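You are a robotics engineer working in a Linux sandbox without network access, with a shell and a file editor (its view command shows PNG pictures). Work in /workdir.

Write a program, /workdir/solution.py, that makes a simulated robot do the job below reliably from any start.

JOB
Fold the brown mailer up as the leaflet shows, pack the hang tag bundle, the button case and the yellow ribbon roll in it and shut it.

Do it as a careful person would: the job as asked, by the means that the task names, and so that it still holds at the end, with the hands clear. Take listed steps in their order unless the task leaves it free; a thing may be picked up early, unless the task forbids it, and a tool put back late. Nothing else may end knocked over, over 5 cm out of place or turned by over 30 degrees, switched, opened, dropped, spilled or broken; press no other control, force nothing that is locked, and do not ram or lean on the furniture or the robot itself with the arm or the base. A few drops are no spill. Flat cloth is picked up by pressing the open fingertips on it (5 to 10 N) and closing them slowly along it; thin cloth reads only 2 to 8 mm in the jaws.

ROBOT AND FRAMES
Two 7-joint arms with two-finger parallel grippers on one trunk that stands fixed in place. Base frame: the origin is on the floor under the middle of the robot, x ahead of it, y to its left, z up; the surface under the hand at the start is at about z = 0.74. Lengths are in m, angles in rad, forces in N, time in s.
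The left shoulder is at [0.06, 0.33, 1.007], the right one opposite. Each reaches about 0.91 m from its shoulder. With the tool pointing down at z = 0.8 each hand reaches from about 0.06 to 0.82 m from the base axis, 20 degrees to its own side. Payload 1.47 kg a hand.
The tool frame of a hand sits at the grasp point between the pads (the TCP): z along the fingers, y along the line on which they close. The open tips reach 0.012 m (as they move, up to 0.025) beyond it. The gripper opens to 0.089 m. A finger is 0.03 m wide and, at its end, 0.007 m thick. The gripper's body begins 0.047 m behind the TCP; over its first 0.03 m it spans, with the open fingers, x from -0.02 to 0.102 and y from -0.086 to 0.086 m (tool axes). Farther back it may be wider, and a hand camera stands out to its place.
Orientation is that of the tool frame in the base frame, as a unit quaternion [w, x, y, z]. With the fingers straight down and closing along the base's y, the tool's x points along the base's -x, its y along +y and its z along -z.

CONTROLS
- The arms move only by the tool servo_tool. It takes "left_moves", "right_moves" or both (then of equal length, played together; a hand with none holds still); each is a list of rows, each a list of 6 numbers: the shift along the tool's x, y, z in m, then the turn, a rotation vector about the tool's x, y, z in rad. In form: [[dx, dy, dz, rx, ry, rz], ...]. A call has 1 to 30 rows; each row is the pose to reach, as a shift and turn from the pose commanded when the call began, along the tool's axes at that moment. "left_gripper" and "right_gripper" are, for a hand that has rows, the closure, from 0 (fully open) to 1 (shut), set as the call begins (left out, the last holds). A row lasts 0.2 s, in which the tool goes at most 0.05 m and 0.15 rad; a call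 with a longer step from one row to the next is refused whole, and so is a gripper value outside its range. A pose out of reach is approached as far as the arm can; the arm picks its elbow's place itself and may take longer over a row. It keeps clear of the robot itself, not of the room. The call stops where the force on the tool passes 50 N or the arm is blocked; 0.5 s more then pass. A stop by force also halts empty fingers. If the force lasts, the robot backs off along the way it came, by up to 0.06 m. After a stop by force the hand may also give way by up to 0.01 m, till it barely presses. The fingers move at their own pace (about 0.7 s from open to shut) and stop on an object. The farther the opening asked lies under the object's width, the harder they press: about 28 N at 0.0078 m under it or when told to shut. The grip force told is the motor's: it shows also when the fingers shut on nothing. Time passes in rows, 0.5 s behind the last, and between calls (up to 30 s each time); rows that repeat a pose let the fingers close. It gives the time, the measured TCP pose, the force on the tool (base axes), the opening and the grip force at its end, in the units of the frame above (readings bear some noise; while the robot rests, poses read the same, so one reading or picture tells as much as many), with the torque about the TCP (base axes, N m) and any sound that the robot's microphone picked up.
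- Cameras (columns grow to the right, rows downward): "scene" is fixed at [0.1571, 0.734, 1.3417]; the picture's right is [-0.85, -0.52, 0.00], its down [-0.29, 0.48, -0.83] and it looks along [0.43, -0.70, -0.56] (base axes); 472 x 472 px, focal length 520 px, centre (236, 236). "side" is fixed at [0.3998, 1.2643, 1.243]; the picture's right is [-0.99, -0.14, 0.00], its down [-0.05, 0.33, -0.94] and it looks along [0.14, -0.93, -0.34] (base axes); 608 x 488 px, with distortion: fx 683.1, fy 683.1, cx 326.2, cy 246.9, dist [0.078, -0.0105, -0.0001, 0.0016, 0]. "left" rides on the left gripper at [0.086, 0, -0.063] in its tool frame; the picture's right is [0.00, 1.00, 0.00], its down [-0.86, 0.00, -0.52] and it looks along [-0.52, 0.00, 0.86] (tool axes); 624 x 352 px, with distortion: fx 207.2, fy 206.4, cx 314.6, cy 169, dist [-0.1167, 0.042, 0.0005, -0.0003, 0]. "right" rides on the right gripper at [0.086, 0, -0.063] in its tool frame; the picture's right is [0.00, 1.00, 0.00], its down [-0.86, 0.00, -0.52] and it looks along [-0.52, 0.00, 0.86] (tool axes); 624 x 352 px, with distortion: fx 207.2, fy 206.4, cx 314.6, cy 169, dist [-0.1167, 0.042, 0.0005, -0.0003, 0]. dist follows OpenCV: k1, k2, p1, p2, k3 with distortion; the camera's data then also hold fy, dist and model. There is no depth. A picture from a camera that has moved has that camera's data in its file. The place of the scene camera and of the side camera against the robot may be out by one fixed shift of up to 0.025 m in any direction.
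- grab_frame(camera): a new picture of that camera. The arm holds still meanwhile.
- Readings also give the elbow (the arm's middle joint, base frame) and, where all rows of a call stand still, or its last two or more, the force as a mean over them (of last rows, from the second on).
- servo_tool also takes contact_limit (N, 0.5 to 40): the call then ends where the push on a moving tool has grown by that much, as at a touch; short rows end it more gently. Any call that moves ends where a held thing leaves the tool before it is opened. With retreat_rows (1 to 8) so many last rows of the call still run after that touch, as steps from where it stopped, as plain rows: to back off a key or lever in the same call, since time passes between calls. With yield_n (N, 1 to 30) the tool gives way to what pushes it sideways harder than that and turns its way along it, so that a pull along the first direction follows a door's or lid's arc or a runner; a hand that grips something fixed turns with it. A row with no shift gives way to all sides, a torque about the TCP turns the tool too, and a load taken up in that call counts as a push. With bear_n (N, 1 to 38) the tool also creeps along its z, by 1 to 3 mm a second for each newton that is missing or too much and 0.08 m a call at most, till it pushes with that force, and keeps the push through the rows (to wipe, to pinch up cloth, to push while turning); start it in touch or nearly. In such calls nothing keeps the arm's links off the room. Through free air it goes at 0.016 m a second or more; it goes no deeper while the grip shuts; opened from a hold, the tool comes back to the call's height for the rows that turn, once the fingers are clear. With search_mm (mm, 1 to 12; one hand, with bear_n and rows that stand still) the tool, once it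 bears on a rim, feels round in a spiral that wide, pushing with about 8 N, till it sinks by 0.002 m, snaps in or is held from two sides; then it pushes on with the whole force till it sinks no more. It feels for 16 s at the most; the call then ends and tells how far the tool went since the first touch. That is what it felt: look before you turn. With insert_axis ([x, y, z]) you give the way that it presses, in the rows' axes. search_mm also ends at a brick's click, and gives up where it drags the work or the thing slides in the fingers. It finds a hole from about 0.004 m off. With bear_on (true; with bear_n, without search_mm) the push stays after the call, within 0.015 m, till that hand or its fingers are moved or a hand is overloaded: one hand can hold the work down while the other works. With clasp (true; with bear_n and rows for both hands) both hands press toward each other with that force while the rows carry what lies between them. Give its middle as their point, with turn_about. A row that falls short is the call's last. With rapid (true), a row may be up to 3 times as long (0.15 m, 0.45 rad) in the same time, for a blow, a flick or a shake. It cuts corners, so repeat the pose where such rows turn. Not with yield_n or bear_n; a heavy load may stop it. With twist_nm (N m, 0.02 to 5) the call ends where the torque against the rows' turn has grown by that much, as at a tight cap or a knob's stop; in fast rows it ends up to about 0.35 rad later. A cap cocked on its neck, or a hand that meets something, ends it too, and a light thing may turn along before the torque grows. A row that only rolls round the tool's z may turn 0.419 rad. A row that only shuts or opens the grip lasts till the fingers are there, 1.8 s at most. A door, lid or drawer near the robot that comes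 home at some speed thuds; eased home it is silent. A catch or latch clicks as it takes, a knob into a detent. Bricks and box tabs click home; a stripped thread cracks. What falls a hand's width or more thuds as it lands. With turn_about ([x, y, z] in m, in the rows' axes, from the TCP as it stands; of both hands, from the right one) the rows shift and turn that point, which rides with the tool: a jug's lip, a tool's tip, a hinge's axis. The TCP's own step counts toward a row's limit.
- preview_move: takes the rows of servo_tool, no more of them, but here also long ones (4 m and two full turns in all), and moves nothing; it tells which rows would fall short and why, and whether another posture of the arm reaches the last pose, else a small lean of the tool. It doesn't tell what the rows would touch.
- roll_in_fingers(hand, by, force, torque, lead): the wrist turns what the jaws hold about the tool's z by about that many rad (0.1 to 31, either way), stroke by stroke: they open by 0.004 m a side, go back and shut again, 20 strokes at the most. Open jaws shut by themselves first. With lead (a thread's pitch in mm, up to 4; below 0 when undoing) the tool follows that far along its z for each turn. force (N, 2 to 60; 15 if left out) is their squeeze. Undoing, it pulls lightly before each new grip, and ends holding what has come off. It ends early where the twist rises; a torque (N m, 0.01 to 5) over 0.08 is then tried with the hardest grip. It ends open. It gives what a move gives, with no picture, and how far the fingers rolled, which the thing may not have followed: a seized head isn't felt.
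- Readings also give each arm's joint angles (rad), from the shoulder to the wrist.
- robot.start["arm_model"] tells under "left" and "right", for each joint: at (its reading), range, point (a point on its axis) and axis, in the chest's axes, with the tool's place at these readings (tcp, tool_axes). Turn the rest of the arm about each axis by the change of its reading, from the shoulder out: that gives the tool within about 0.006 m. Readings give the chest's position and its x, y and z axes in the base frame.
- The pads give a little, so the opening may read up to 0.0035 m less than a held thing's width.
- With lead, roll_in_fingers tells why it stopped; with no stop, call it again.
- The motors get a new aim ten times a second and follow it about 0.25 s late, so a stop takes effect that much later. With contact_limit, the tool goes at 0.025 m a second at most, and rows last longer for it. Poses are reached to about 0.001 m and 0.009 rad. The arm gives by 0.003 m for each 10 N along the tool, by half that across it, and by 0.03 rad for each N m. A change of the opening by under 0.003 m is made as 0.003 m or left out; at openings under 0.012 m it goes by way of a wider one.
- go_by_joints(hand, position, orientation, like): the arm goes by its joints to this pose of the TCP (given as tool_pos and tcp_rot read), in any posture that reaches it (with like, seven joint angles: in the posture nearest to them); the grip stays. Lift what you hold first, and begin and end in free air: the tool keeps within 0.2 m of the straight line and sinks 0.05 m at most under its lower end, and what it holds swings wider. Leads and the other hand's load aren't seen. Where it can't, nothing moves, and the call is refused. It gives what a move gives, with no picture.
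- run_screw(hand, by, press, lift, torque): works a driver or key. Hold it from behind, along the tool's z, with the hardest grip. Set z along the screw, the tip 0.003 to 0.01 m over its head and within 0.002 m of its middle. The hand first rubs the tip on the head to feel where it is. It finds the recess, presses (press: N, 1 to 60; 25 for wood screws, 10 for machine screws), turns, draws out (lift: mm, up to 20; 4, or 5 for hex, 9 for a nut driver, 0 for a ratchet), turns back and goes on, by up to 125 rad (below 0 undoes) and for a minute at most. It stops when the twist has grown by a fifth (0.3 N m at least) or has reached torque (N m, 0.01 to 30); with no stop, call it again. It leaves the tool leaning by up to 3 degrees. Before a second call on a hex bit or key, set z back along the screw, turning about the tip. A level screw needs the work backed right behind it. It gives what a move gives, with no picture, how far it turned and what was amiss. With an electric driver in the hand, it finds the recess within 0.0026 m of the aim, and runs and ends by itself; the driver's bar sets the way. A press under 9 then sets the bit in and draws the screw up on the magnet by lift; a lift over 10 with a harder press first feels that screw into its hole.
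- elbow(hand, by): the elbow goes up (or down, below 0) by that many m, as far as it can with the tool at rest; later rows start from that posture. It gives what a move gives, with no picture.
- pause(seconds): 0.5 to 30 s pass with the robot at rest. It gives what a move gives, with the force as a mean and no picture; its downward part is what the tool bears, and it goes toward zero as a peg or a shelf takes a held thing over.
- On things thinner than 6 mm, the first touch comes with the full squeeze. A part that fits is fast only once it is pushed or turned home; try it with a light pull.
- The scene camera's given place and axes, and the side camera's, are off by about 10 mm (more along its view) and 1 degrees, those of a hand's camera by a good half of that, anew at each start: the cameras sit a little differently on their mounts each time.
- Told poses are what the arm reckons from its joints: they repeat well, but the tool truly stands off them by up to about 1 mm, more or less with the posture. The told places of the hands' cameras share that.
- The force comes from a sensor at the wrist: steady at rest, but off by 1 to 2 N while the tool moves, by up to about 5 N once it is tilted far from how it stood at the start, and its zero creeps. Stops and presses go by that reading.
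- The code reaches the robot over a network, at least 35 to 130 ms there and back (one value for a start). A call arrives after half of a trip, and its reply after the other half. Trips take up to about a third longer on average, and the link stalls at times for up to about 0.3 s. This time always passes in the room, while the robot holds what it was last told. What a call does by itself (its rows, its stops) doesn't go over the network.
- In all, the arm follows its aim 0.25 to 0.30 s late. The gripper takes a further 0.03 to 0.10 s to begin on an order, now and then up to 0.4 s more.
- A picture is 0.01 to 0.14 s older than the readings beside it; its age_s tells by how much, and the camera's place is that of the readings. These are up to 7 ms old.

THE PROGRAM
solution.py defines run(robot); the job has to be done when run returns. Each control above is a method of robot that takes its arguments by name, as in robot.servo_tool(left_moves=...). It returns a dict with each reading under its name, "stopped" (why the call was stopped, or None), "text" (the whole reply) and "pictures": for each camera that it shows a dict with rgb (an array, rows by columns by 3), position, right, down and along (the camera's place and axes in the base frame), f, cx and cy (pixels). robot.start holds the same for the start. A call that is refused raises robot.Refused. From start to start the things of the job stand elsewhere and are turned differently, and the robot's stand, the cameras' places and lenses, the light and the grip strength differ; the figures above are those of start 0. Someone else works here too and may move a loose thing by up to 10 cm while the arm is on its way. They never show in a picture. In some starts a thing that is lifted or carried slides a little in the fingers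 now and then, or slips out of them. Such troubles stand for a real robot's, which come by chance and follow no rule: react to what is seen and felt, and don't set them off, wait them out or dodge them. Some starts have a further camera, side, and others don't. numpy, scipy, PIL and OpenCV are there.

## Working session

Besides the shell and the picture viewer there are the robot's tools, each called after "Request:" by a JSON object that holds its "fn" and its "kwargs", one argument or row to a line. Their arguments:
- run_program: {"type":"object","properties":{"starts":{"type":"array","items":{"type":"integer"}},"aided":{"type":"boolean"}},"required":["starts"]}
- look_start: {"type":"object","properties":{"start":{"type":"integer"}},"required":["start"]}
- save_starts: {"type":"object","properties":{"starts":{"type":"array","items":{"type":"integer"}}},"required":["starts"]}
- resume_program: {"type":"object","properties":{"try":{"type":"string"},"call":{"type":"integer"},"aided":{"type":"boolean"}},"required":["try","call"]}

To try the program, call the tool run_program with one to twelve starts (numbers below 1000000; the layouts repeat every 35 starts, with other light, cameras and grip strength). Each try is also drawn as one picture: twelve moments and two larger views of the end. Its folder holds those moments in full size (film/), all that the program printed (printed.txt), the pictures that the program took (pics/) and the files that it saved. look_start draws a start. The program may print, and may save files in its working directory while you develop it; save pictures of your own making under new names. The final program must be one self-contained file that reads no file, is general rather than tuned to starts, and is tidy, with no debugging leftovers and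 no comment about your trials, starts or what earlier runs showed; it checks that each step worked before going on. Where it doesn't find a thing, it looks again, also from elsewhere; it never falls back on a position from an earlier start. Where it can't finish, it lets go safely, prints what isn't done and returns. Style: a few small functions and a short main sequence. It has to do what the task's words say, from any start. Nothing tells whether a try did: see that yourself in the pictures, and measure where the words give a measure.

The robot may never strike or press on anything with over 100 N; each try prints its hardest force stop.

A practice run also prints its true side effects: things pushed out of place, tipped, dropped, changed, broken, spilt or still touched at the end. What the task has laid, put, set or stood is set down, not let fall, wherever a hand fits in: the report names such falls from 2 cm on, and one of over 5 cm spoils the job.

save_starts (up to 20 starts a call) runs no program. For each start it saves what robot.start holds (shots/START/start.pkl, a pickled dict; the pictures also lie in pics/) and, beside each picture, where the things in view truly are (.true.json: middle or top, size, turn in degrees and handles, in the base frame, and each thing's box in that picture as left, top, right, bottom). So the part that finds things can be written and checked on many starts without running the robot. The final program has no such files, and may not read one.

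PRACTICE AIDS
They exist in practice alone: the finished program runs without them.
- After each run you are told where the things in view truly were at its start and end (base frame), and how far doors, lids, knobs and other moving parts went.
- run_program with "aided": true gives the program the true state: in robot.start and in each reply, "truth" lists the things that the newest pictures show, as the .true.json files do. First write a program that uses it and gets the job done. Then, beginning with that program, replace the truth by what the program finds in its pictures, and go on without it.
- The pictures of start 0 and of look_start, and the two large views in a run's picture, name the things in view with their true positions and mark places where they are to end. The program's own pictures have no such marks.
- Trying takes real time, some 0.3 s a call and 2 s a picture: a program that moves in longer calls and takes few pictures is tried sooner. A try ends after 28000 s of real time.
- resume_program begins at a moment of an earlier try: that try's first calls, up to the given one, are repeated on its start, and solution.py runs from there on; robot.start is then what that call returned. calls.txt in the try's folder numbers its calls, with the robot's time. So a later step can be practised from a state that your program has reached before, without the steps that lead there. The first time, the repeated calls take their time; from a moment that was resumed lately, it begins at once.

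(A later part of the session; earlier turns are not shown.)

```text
  look (562,24,-92) o0.90 err[-0.6 -1.3]-0.2 eLF97/90
  look (562,24,-92) o0.91 err[-2.1 -1.3]-0.7 tuck62/66 lid5/2 eLF97/90
  look (569,21,-88) o0.95 err[-2.4 -0.8]-0.4 wL81/87 wR81/87 lid37/36 Rt90/95 Ri90/85
  look (567,20,-88) o0.92 err[-2.5 -1.6]-0.4 Rt90/94 wL81/89 wR81/89 lid72/72 tuck53/53 Ri90/86
  #509 TROUBLE not folded far enough: lid, tuck flap
  look (571,22,-87) o0.92 err[-2.  -1.5]-0.5 wL81/89 wR81/89 lid79/79 tuck55/53 eLF96/90 Ri90/86
  #528 TROUBLE not folded far enough: tuck flap
Gave up: not folded far enough: tuck flap. Not done: shut the lid.

start 13: the program ran to its end; ended at 778 s after 349 calls; force stops 2, the hardest at 50 N; side effects: none; picture: runs/056_start13/film.png
truly, at the start (base frame, m): brown mailer middle [0.557, 0.008, 0.741], turned 105.0 degrees; hang tag bundle middle [0.388, -0.341, 0.748], turned 0.0 degrees; brown mailer inside top [0.553, 0.006, 0.743], turned 105.0 degrees; button case middle [0.419, 0.298, 0.748], turned -135.0 degrees; yellow ribbon roll middle [0.591, -0.338, 0.748], turned -92.0 degrees; brown mailer right back ear middle [0.44, 0.096, 0.741], turned to 0.0 degrees (shut 90.0, open 0.0); brown mailer right outer wall middle [0.524, 0.128, 0.741], turned to -0.0 degrees (shut 90.0, open 0.0); brown mailer right wall top middle [0.514, 0.162, 0.741], turned to 0.0 degrees (shut 90.0, open 0.0); brown mailer right lid wing middle [0.355, 0.061, 0.741], turned to 0.0 degrees (shut 90.0, open 0.0); brown mailer right inner wall middle [0.505, 0.195, 0.741], turned to 0.0 degrees (shut 90.0, open 0.0); brown mailer back wall middle [0.469, -0.017, 0.741], turned to -0.0 degrees (shut 90.0, open 0.0); brown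 mailer lid middle [0.384, -0.04, 0.741], turned to -0.0 degrees (shut 90.0, open 0.0); brown mailer right front ear middle [0.612, 0.143, 0.741], turned to -0.0 degrees (shut 90.0, open 0.0); brown mailer front wall middle [0.644, 0.031, 0.741], turned to 0.0 degrees (shut 90.0, open 0.0); brown mailer tuck flap middle [0.302, -0.063, 0.741], turned to -0.0 degrees (shut 90.0, open 0.0); brown mailer left back ear middle [0.502, -0.128, 0.741], turned to 0.0 degrees (shut 90.0, open 0.0)
truly, at the end (base frame, m): brown mailer middle [0.514, -0.002, 0.741], turned -89.0 degrees; hang tag bundle middle [0.472, -0.39, 0.748], turned 0.0 degrees; brown mailer inside top [0.518, -0.002, 0.743], turned -89.0 degrees; button case middle [0.498, 0.444, 0.748], turned -125.0 degrees; yellow ribbon roll middle [0.606, -0.391, 0.748], turned -93.0 degrees; brown mailer tuck flap middle [0.578, -0.002, 0.947], turned to 0.9 degrees (shut 90.0, open 0.0); brown mailer right lid wing middle [0.577, -0.107, 0.863], turned to -0.1 degrees (shut 90.0, open 0.0); brown mailer left lid wing middle [0.574, 0.104, 0.863], turned to 0.2 degrees (shut 90.0, open 0.0); brown mailer lid middle [0.575, -0.002, 0.862], turned to -1.1 degrees (shut 90.0, open 0.0); brown mailer right wall top middle [0.515, -0.093, 0.804], turned to 94.5 degrees (shut 90.0, open 0.0); brown mailer left wall top middle [0.513, 0.088, 0.805], turned to 84.6 degrees (shut 90.0, open 0.0); brown mailer right outer wall middle [0.515, -0.096, 0.773], turned to 89.6 degrees (shut 90.0, open 0.0); brown mailer left outer wall middle [0.513, 0.091, 0.773], turned to 89.6 degrees (shut 90.0, open 0.0); brown mailer left inner wall middle [0.513, 0.084, 0.774], turned to 94.8 degrees (shut 90.0, open 0.0); brown mailer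 right inner wall middle [0.515, -0.089, 0.773], turned to 84.9 degrees (shut 90.0, open 0.0); brown mailer right front ear middle [0.483, -0.093, 0.772], turned to 89.5 degrees (shut 90.0, open 0.0)
truly, parts that move: brown mailer right back ear turns from 90 (shut) to 0 (open) degrees: 0 at the start, -3.7 to 148.8 on the way, 89.5 at the end; brown mailer right outer wall turns from 90 (shut) to 0 (open) degrees: -0 at the start, -0 to 90.4 on the way, 89.6 at the end; brown mailer right wall top turns from 90 (shut) to 0 (open) degrees: 0 at the start, -0.6 to 95.9 on the way, 94.5 at the end; brown mailer right lid wing turns from 90 (shut) to 0 (open) degrees: 0 at the start, -0.1 to 0 on the way, -0.1 at the end; brown mailer right inner wall turns from 90 (shut) to 0 (open) degrees: 0 at the start, 0 to 108.8 on the way, 84.9 at the end; brown mailer back wall turns from 90 (shut) to 0 (open) degrees: -0 at the start, -0.8 to 91.3 on the way, 89.4 at the end; brown mailer lid turns from 90 (shut) to 0 (open) degrees: -0 at the start, -12.1 to 20.8 on the way, -1.1 at the end; brown mailer right front ear turns from 90 (shut) to 0 (open) degrees: -0 at the start, -6.9 to 145.1 on the way, 89.5 at the end
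  survey (557,8,105) err[ 0.5 -0.2]0.1 
  edge 315.7303149699761 [ -1.5   6.6 -15.3  -0.7   0.1  -0.2] [  1.2  -0.7 -20.   -0.2   0.3  -0.2] but[417.7 296.5]45 han[ 384.7 -339.5]180 yel[ 591.7 -337.2]180
  look (557,8,105) o0.97 err[ 0.3 -0.3]0.1 
  look (505,-26,19) o0.98 err[0.3 1.2]0.0 
  look (390,49,-66) o0.98 err[0.7 0.4]-0.0 
  look (395,50,-66) o0.98 err[1.2 1.1]0.0 F48/51
  look (394,43,-71) o0.98 err[0.1 0.5]0.3 B42/42
  look (396,42,-71) o0.98 err[0.4 1.2]0.3 F81/82
  look (397,42,-71) o0.97 err[0.9 0.7]0.2 lid10/9 B80/80
  look (501,25,-90) o0.96 err[1.  0.4]0.1 
  look (503,25,-89) o0.97 err[0.4 0.3]0.2 eRB92/87 eRF90/85
  look (506,26,-90) o0.97 err[0.5 0.8]0.1 eLB89/87 eRB92/87 eLF86/85 eRF90/85
  look (511,26,-89) o0.95 err[0.6 0.5]0.1 Rt90/83 Ri90/97 Ro90/90
  look (513,26,-89) o0.96 err[1.6 0.2]0.3 lid1/-2 Rt90/83 Ri90/97
  look (513,26,-89) o0.95 err[0.  0.3]0.1 Lt90/85 Rt90/83 Lo91/90 Li90/95 Ri90/97
  seat 88 55 88.5
  seat 85.5 55 88.6
  seat 88 49 92.9
  #317 TROUBLE a move was cut short: stopped in row 11 (right hand): the force on the tool passed its limit at 50 N (the readings are from after the stop); the commanded pose is now the measured one
  look (514,12,-89) o0.95 err[-0.3  0.6]0.2 Lt90/85
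  seat 88 55 93.2
  seat 85.5 55 93.2
  seat 88 49 93.4
  #339 TROUBLE a move was cut short: stopped in row 12 (right hand): the force on the tool passed its limit at 50 N (the readings are from after the stop); the commanded pose is now the measured one
  look (514,-2,-89) o0.95 err[ 0.1 -0.2]0.3 Rt90/94 Lt90/85 Ri90/85
Gave up: a move was cut short: stopped in row 12 (right hand): the force on the tool passed its limit at 50 N (the readings are from after the stop); the commanded pose is now the measured one. Not done: pack the things; fold the tuck flap; fold the wings in; shut the lid.

start 5: the program ran to its end; ended at 747 s after 332 calls; force stops 2, the hardest at 50 N; side effects: none; picture: runs/056_start5/film.png
truly, at the start (base frame, m): brown mailer middle [0.388, 0.055, 0.741], turned -60.0 degrees; hang tag bundle middle [0.538, -0.254, 0.748], turned -176.0 degrees; brown mailer inside top [0.392, 0.057, 0.743], turned -60.0 degrees; button case middle [0.613, 0.405, 0.748], turned -99.0 degrees; yellow ribbon roll middle [0.595, -0.146, 0.748], turned -99.0 degrees; brown mailer right inner wall middle [0.486, -0.113, 0.741], turned to 0.0 degrees (shut 90.0, open 0.0); brown mailer left lid wing middle [0.491, 0.237, 0.741], turned to 0.0 degrees (shut 90.0, open 0.0); brown mailer right wall top middle [0.469, -0.083, 0.741], turned to 0.0 degrees (shut 90.0, open 0.0); brown mailer lid middle [0.543, 0.145, 0.741], turned to -0.0 degrees (shut 90.0, open 0.0); brown mailer left back ear middle [0.407, 0.2, 0.741], turned to 0.0 degrees (shut 90.0, open 0.0); brown mailer right outer wall middle [0.451, -0.053, 0.741], turned to -0.0 degrees (shut 90.0, open 0.0); brown mailer back wall middle [0.467, 0.101, 0.741], turned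 to -0.0 degrees (shut 90.0, open 0.0); brown mailer right front ear middle [0.37, -0.09, 0.741], turned to -0.0 degrees (shut 90.0, open 0.0); brown mailer tuck flap middle [0.617, 0.188, 0.741], turned to -0.0 degrees (shut 90.0, open 0.0); brown mailer right back ear middle [0.524, -0.001, 0.741], turned to 0.0 degrees (shut 90.0, open 0.0); brown mailer left outer wall middle [0.325, 0.163, 0.741], turned to -0.0 degrees (shut 90.0, open 0.0)
truly, at the end (base frame, m): brown mailer middle [0.511, 0.0, 0.741], turned -89.0 degrees; hang tag bundle middle [0.492, -0.39, 0.748], turned -176.0 degrees; brown mailer inside top [0.515, 0.0, 0.743], turned -89.0 degrees; button case middle [0.496, 0.443, 0.748], turned -99.0 degrees; yellow ribbon roll middle [0.365, -0.389, 0.748], turned -98.0 degrees; brown mailer tuck flap middle [0.574, 0.001, 0.947], turned to 1.1 degrees (shut 90.0, open 0.0); brown mailer left lid wing middle [0.57, 0.107, 0.863], turned to 0.3 degrees (shut 90.0, open 0.0); brown mailer right lid wing middle [0.575, -0.104, 0.863], turned to -0.1 degrees (shut 90.0, open 0.0); brown mailer lid middle [0.572, 0.001, 0.862], turned to -0.9 degrees (shut 90.0, open 0.0); brown mailer left wall top middle [0.509, 0.09, 0.805], turned to 86.6 degrees (shut 90.0, open 0.0); brown mailer right wall top middle [0.513, -0.09, 0.804], turned to 93.4 degrees (shut 90.0, open 0.0); brown mailer left outer wall middle [0.509, 0.093, 0.773], turned to 89.6 degrees (shut 90.0, open 0.0); brown mailer right outer wall middle [0.513, -0.094, 0.773], turned to 89.6 degrees (shut 90.0, open 0.0); brown mailer left inner wall middle [0.509, 0.086, 0.774], turned to 92.7 degrees (shut 90.0, open 0.0); brown mailer right inner wall middle [0.513, -0.086, 0.773],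 turned to 85.9 degrees (shut 90.0, open 0.0); brown mailer left back ear middle [0.542, 0.091, 0.772], turned to 89.5 degrees (shut 90.0, open 0.0)
truly, parts that move: brown mailer right inner wall turns from 90 (shut) to 0 (open) degrees: 0 at the start, 0 to 109 on the way, 85.9 at the end; brown mailer left lid wing turns from 90 (shut) to 0 (open) degrees: 0 at the start, 0 to 0.5 on the way, 0.3 at the end; brown mailer right wall top turns from 90 (shut) to 0 (open) degrees: 0 at the start, -0.6 to 94.1 on the way, 93.4 at the end; brown mailer lid turns from 90 (shut) to 0 (open) degrees: -0 at the start, -12.2 to 21 on the way, -0.9 at the end; brown mailer left back ear turns from 90 (shut) to 0 (open) degrees: 0 at the start, -1.2 to 145.1 on the way, 89.5 at the end; brown mailer right outer wall turns from 90 (shut) to 0 (open) degrees: -0 at the start, -0 to 90.4 on the way, 89.6 at the end; brown mailer back wall turns from 90 (shut) to 0 (open) degrees: -0 at the start, -0.4 to 91.3 on the way, 89.4 at the end; brown mailer right front ear turns from 90 (shut) to 0 (open) degrees: -0 at the start, -6.5 to 150.3 on the way, 89.5 at the end
  survey (388,56,300) err[0.3 1. ]0.3 
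  edge 265.1615095472753 [-1.4 -1.6  6.9 -0.2 -0.4 -0.3] [-1.1  1.4  8.3 -0.2  0.5 -0.2] but[603.8 402.3]82 han[ 547.2 -252.5]180 yel[ 593.7 -144.5]180
  look (388,56,300) o0.98 err[-0.   1.2]0.3 
  look (337,51,294) o0.98 err[-0.   0.7]0.1 
  look (342,51,294) o0.98 err[-0.3  1.3]0.3 F50/51
  look (337,44,291) o0.98 err[-0.2  0.2]0.7 B42/42
  look (338,44,291) o0.98 err[-0.6  0.3]0.7 
  look (339,44,291) o0.97 err[-0.3  0.1]0.8 lid14/9 B77/80
  look (499,26,-90) o0.97 err[-0.6  1.2]0.0 
  look (504,26,-89) o0.97 err[-0.4  1.2]0.1 eRF91/88 eRB90/87
  look (507,26,-90) o0.98 err[-0.5  1.2]0.2 eLB88/85 eLF90/88
  look (510,30,-89) o0.96 err[-0.8  0.5]0.3 Rt91/85 Ro90/90 Ri90/95
  look (510,29,-89) o0.97 err[-0.5  0.4]0.4 lid1/-2 Rt91/85 Ri90/95
  look (509,29,-89) o0.96 err[0.4 0.4]-0.1 Rt91/85 Lt90/87 Ri90/95 Lo87/90 Li90/93
  seat 88 55 88.7
  seat 85.5 55 89.6
  seat 88 49 93.0
  #303 TROUBLE a move was cut short: stopped in row 10 (right hand): the force on the tool passed its limit at 50 N (the readings are from after the stop); the commanded pose is now the measured one
  look (510,14,-89) o0.96 err[-0.3  0.3]0.1 Ri90/85
  seat 88 55 94.0
  seat 85.5 55 94.0
  seat 88 49 94.1
  #323 TROUBLE a move was cut short: stopped in row 10 (right hand): the force on the tool passed its limit at 50 N (the readings are from after the stop); the commanded pose is now the measured one
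  look (511,0,-89) o0.95 err[-0.1  0.4]-0.0 Ri90/86
Gave up: a move was cut short: stopped in row 10 (right hand): the force on the tool passed its limit at 50 N (the readings are from after the stop); the commanded pose is now the measured one. Not done: pack the things; fold the tuck flap; fold the wings in; shut the lid.

start 27: the program ran to its end; ended at 1028 s after 465 calls; force stops 0; side effects: none; picture: runs/056_start27/film.png
truly, at the start (base frame, m): brown mailer middle [0.443, 0.021, 0.741], turned -62.0 degrees; hang tag bundle middle [0.536, -0.345, 0.748], turned 51.0 degrees; brown mailer inside top [0.447, 0.023, 0.743], turned -62.0 degrees; button case middle [0.598, 0.29, 0.748], turned -30.0 degrees; yellow ribbon roll middle [0.735, -0.193, 0.748], turned 65.0 degrees; brown mailer right front ear middle [0.418, -0.123, 0.741], turned to -0.0 degrees (shut 90.0, open 0.0); brown mailer right wall top middle [0.517, -0.12, 0.741], turned to 0.0 degrees (shut 90.0, open 0.0); brown mailer right inner wall middle [0.533, -0.151, 0.741], turned to 0.0 degrees (shut 90.0, open 0.0); brown mailer right outer wall middle [0.501, -0.089, 0.741], turned to -0.0 degrees (shut 90.0, open 0.0); brown mailer left back ear middle [0.468, 0.166, 0.741], turned to 0.0 degrees (shut 90.0, open 0.0); brown mailer left outer wall middle [0.385, 0.132, 0.741], turned to -0.0 degrees (shut 90.0, open 0.0); brown mailer left wall top middle [0.369, 0.163, 0.741], turned to 0.0 degrees (shut 90.0, open 0.0); brown mailer left inner wall middle [0.353, 0.193, 0.741], turned to 0.0 degrees (shut 90.0, open 0.0); brown mailer front wall middle [0.363, -0.021, 0.741], turned to 0.0 degrees (shut 90.0, open 0.0); brown mailer left lid wing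 middle [0.554, 0.198, 0.741], turned to 0.0 degrees (shut 90.0, open 0.0); brown mailer back wall middle [0.524, 0.063, 0.741], turned to -0.0 degrees (shut 90.0, open 0.0)
truly, at the end (base frame, m): brown mailer middle [0.499, 0.024, 0.741], turned -90.0 degrees; hang tag bundle middle [0.49, 0.025, 0.767], turned 179.0 degrees; brown mailer inside top [0.503, 0.024, 0.743], turned -90.0 degrees; button case middle [0.503, 0.025, 0.751], turned 180.0 degrees; yellow ribbon roll middle [0.495, 0.025, 0.784], turned 156.0 degrees; brown mailer left wall top middle [0.499, 0.114, 0.805], turned to 88.0 degrees (shut 90.0, open 0.0); brown mailer right wall top middle [0.5, -0.066, 0.804], turned to 93.1 degrees (shut 90.0, open 0.0); brown mailer left lid wing middle [0.499, 0.107, 0.779], turned to 89.0 degrees (shut 90.0, open 0.0); brown mailer right lid wing middle [0.5, -0.058, 0.779], turned to 88.9 degrees (shut 90.0, open 0.0); brown mailer lid middle [0.5, 0.024, 0.803], turned to 90.5 degrees (shut 90.0, open 0.0); brown mailer left outer wall middle [0.499, 0.118, 0.773], turned to 89.6 degrees (shut 90.0, open 0.0); brown mailer right outer wall middle [0.5, -0.069, 0.773], turned to 89.6 degrees (shut 90.0, open 0.0); brown mailer left inner wall middle [0.499, 0.111, 0.774], turned to 91.4 degrees (shut 90.0, open 0.0); brown mailer right inner wall middle [0.5, -0.062, 0.773], turned to 86.4 degrees (shut 90.0, open 0.0); brown mailer left front ear middle [0.466, 0.114, 0.772], turned to 89.5 degrees (shut 90.0, open 0.0); brown mailer right front ear middle [0.467, -0.066, 0.772], turned to 89.5 degrees (shut 90.0, open 0.0)
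truly, parts that move: brown mailer right front ear turns from 90 (shut) to 0 (open) degrees: -0 at the start, -7 to 148.6 on the way, 89.5 at the end; brown mailer right wall top turns from 90 (shut) to 0 (open) degrees: 0 at the start, -0.5 to 95.4 on the way, 93.1 at the end; brown mailer right inner wall turns from 90 (shut) to 0 (open) degrees: 0 at the start, 0 to 109.8 on the way, 86.4 at the end; brown mailer right outer wall turns from 90 (shut) to 0 (open) degrees: -0 at the start, -0 to 90.4 on the way, 89.6 at the end; brown mailer left back ear turns from 90 (shut) to 0 (open) degrees: 0 at the start, -1.2 to 149.1 on the way, 89.5 at the end; brown mailer left outer wall turns from 90 (shut) to 0 (open) degrees: -0 at the start, -0.1 to 90.4 on the way, 89.6 at the end; brown mailer left wall top turns from 90 (shut) to 0 (open) degrees: 0 at the start, -0.4 to 99.4 on the way, 88 at the end; brown mailer left inner wall turns from 90 (shut) to 0 (open) degrees: 0 at the start, 0 to 107.9 on the way, 91.4 at the end
  survey (444,22,298) err[1.4 0.9]-0.2 
  edge 315.86105149139365 [-5.   2.5 -3.8 -0.1  0.3 -0.4] [-1.3 -2.4 -0.3 -0.8  0.  -0. ] but[597.  289.4]151 han[ 533.  -348.6]50 yel[ 733.6 -191.8]180
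  #15 TROUBLE the hang tag bundle is not where it was
  look (444,22,298) o0.97 err[1.3 0.9]-0.2 
  look (391,52,295) o0.98 err[1.  0.3]-0.0 
  look (398,54,294) o0.97 err[1.5 0.7]0.1 F48/50
  look (398,49,290) o0.98 err[ 1.2 -0.1]-0.0 B42/42
  look (400,49,290) o0.98 err[1.4 1. ]-0.1 F81/82
  look (401,48,290) o0.96 err[1.  0.3]-0.1 lid10/9 B80/80
  look (501,25,-90) o0.96 err[1.2 0.4]-0.2 
  look (505,26,-89) o0.96 err[1.2 0.5]-0.2 eRB92/87 eRF89/88
  look (508,26,-90) o0.96 err[1.4 0.5]-0.1 eLB93/88 eRB92/87 eLF89/85
  look (517,25,-90) o0.95 err[ 0.1 -0.4]-0.6 Rt90/86 Ro91/90 Ri90/94 eLF89/84 eLB93/87
  look (518,24,-90) o0.95 err[1.  0.3]0.2 lid1/-2 eLB93/87 eLF89/84
  look (519,24,-90) o0.95 err[ 0.5 -0.5]-0.3 Rt90/86 Lt90/88 Lo91/90 Li90/91
  seat 88 55 85.7
  seat 85.5 55 85.8
  seat 88 49 92.9
  seat 86 45 93.8
  look (520,16,-90) o0.95 err[ 1.  -0.4]-0.3 Ri90/86
  look (501,25,-90) o0.95 err[ 1.8 -0.8]-0.4 Rt90/94 Ri90/86
  look (501,25,-90) o0.93 err[ 1.8 -0.9]-0.3 Rt90/94 Ri90/86
  look (501,25,-90) o0.82 err[ 2.  -0.8]-0.3 Rt90/94 Ri90/86
  look (501,26,-90) o0.88 err[ 1.6 -0.5]-0.3 Rt90/94 Ri90/86
  look (500,25,-90) o0.89 err[ 1.3 -0.8]-0.3 Rt90/94 Ri90/86
  look (502,26,-90) o0.89 err[ 0.9 -0.4]-0.3 tuck62/67 lid4/1 Ri90/86
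  look (499,25,-90) o0.94 err[ 0.2 -0.4]-0.2 wR87/87 wL89/87 lid36/36 Ri90/86
  look (500,24,-90) o0.92 err[ 0.9 -0.3]-0.3 lid90/90
The mailer is folded, packed and shut.

start 12: the program ran to its end; ended at 761 s after 347 calls; force stops 2, the hardest at 50 N; side effects: none; picture: runs/056_start12/film.png
truly, at the start (base frame, m): brown mailer middle [0.466, -0.038, 0.741], turned -8.0 degrees; hang tag bundle middle [0.463, -0.349, 0.748], turned 164.0 degrees; brown mailer inside top [0.467, -0.034, 0.743], turned -8.0 degrees; button case middle [0.449, 0.399, 0.748], turned 137.0 degrees; yellow ribbon roll middle [0.599, -0.257, 0.748], turned 157.0 degrees; brown mailer left lid wing middle [0.386, 0.155, 0.741], turned to 0.0 degrees (shut 90.0, open 0.0); brown mailer lid middle [0.49, 0.14, 0.741], turned to -0.0 degrees (shut 90.0, open 0.0); brown mailer tuck flap middle [0.502, 0.224, 0.741], turned to -0.0 degrees (shut 90.0, open 0.0); brown mailer back wall middle [0.478, 0.052, 0.741], turned to -0.0 degrees (shut 90.0, open 0.0); brown mailer left back ear middle [0.363, 0.066, 0.741], turned to 0.0 degrees (shut 90.0, open 0.0); brown mailer front wall middle [0.454, -0.127, 0.741], turned to 0.0 degrees (shut 90.0, open 0.0); brown mailer left front ear middle [0.339, -0.111, 0.741], turned to -0.0 degrees (shut 90.0, open 0.0); brown mailer right lid wing middle [0.595, 0.126, 0.741], turned to 0.0 degrees (shut 90.0, open 0.0); brown mailer right front ear middle [0.569, -0.142, 0.741], turned to -0.0 degrees (shut 90.0, open 0.0); brown mailer right back ear middle [0.593, 0.035, 0.741], turned to 0.0 degrees (shut 90.0, open 0.0); brown mailer left outer wall middle [0.342, -0.021, 0.741], turned to -0.0 degrees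 (shut 90.0, open 0.0)
truly, at the end (base frame, m): brown mailer middle [0.505, -0.002, 0.741], turned -90.0 degrees; hang tag bundle middle [0.494, -0.389, 0.748], turned 165.0 degrees; brown mailer inside top [0.509, -0.002, 0.743], turned -90.0 degrees; button case middle [0.494, 0.442, 0.748], turned 137.0 degrees; yellow ribbon roll middle [0.365, -0.388, 0.748], turned 157.0 degrees; brown mailer tuck flap middle [0.568, -0.002, 0.947], turned to 0.8 degrees (shut 90.0, open 0.0); brown mailer right lid wing middle [0.566, -0.107, 0.863], turned to -0.3 degrees (shut 90.0, open 0.0); brown mailer left lid wing middle [0.566, 0.104, 0.863], turned to 0.3 degrees (shut 90.0, open 0.0); brown mailer lid middle [0.566, -0.002, 0.862], turned to -1.1 degrees (shut 90.0, open 0.0); brown mailer left wall top middle [0.505, 0.089, 0.805], turned to 89.0 degrees (shut 90.0, open 0.0); brown mailer right wall top middle [0.505, -0.092, 0.804], turned to 93.4 degrees (shut 90.0, open 0.0); brown mailer left outer wall middle [0.505, 0.092, 0.773], turned to 89.6 degrees (shut 90.0, open 0.0); brown mailer right outer wall middle [0.505, -0.095, 0.773], turned to 89.6 degrees (shut 90.0, open 0.0); brown mailer left inner wall middle [0.505, 0.085, 0.774], turned to 90.4 degrees (shut 90.0, open 0.0); brown mailer right inner wall middle [0.505, -0.088, 0.773], turned to 85.9 degrees (shut 90.0, open 0.0); brown mailer right back ear middle [0.538, -0.092, 0.772], turned to 89.5 degrees (shut 90.0, open 0.0)
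truly, parts that move: brown mailer left lid wing turns from 90 (shut) to 0 (open) degrees: 0 at the start, 0 to 0.5 on the way, 0.3 at the end; brown mailer lid turns from 90 (shut) to 0 (open) degrees: -0 at the start, -12.9 to 21.1 on the way, -1.1 at the end; brown mailer tuck flap turns from 90 (shut) to 0 (open) degrees: -0 at the start, -0 to 2.4 on the way, 0.8 at the end; brown mailer back wall turns from 90 (shut) to 0 (open) degrees: -0 at the start, -0.6 to 91.7 on the way, 89.4 at the end; brown mailer left back ear turns from 90 (shut) to 0 (open) degrees: 0 at the start, -1.3 to 149.1 on the way, 89.5 at the end; brown mailer front wall turns from 90 (shut) to 0 (open) degrees: 0 at the start, 0 to 138.2 on the way, 89.9 at the end; brown mailer left front ear turns from 90 (shut) to 0 (open) degrees: -0 at the start, -6.9 to 147.7 on the way, 89.5 at the end; brown mailer right lid wing turns from 90 (shut) to 0 (open) degrees: 0 at the start, -0.3 to 0.1 on the way, -0.3 at the end
  survey (466,-38,-8) err[0.2 0.5]0.2 
  edge 265.99639195915995 [-2.1 -3.7  7.  -0.2 -0.5 -0.1] [ 2.1 -0.6  4.   0.  -0.1 -0.2] but[445.9 394.5]137 han[ 471.3 -351.3]163 yel[ 599.7 -257. ]180
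  #29 TROUBLE the button case is not where it was
  #36 TROUBLE the button case is not where it was
  look (466,-37,-8) o0.98 err[0.4 0.5]0.2 
  look (339,48,-66) o0.98 err[-0.2  0.5]0.1 
  look (343,49,-66) o0.98 err[-0.1 -0.1]0.1 F51/52
  look (338,40,-69) o0.99 err[-0.4 -0.6]-0.4 B41/41
  look (339,41,-69) o0.98 err[ 0.1 -0.4]0.5 
  look (340,40,-70) o0.97 err[ 0.7 -0.9]0.4 lid13/9 B78/80
  look (500,26,-90) o0.97 err[ 1.  -0.2]-0.1 
  look (502,26,-89) o0.97 err[ 0.9 -0.1]-0.0 eRB93/87 eRF90/85
  look (504,26,-90) o0.98 err[0.5 0.1]0.0 eLB90/88 eLF87/87 eRB92/87 eRF90/85
  look (507,28,-89) o0.95 err[0.7 0.1]-0.2 Rt90/85 Ro91/90 Ri90/94
  look (507,28,-89) o0.96 err[0.7 0. ]-0.3 lid1/-2 Rt90/85 Ri90/94
  look (506,28,-89) o0.95 err[ 0.3 -0. ]-0.2 Rt90/85 Lt90/89 Lo90/90 Ri90/94 Li90/90
  seat 88 55 87.6
  seat 85.5 55 89.0
  seat 88 49 93.0
  #318 TROUBLE a move was cut short: stopped in row 11 (right hand): the force on the tool passed its limit at 50 N (the readings are from after the stop); the commanded pose is now the measured one
  look (506,13,-90) o0.96 err[-0.3 -0.9]0.0 
  seat 88 55 93.1
  seat 85.5 55 93.1
  seat 88 49 93.2
  #338 TROUBLE a move was cut short: stopped in row 12 (right hand): the force on the tool passed its limit at 50 N (the readings are from after the stop); the commanded pose is now the measured one
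  look (505,-2,-90) o0.95 err[-0.1 -0.1]-0.3 Ri90/86
Gave up: a move was cut short: stopped in row 12 (right hand): the force on the tool passed its limit at 50 N (the readings are from after the stop); the commanded pose is now the measured one. Not done: pack the things; fold the tuck flap; fold the wings in; shut the lid.
```

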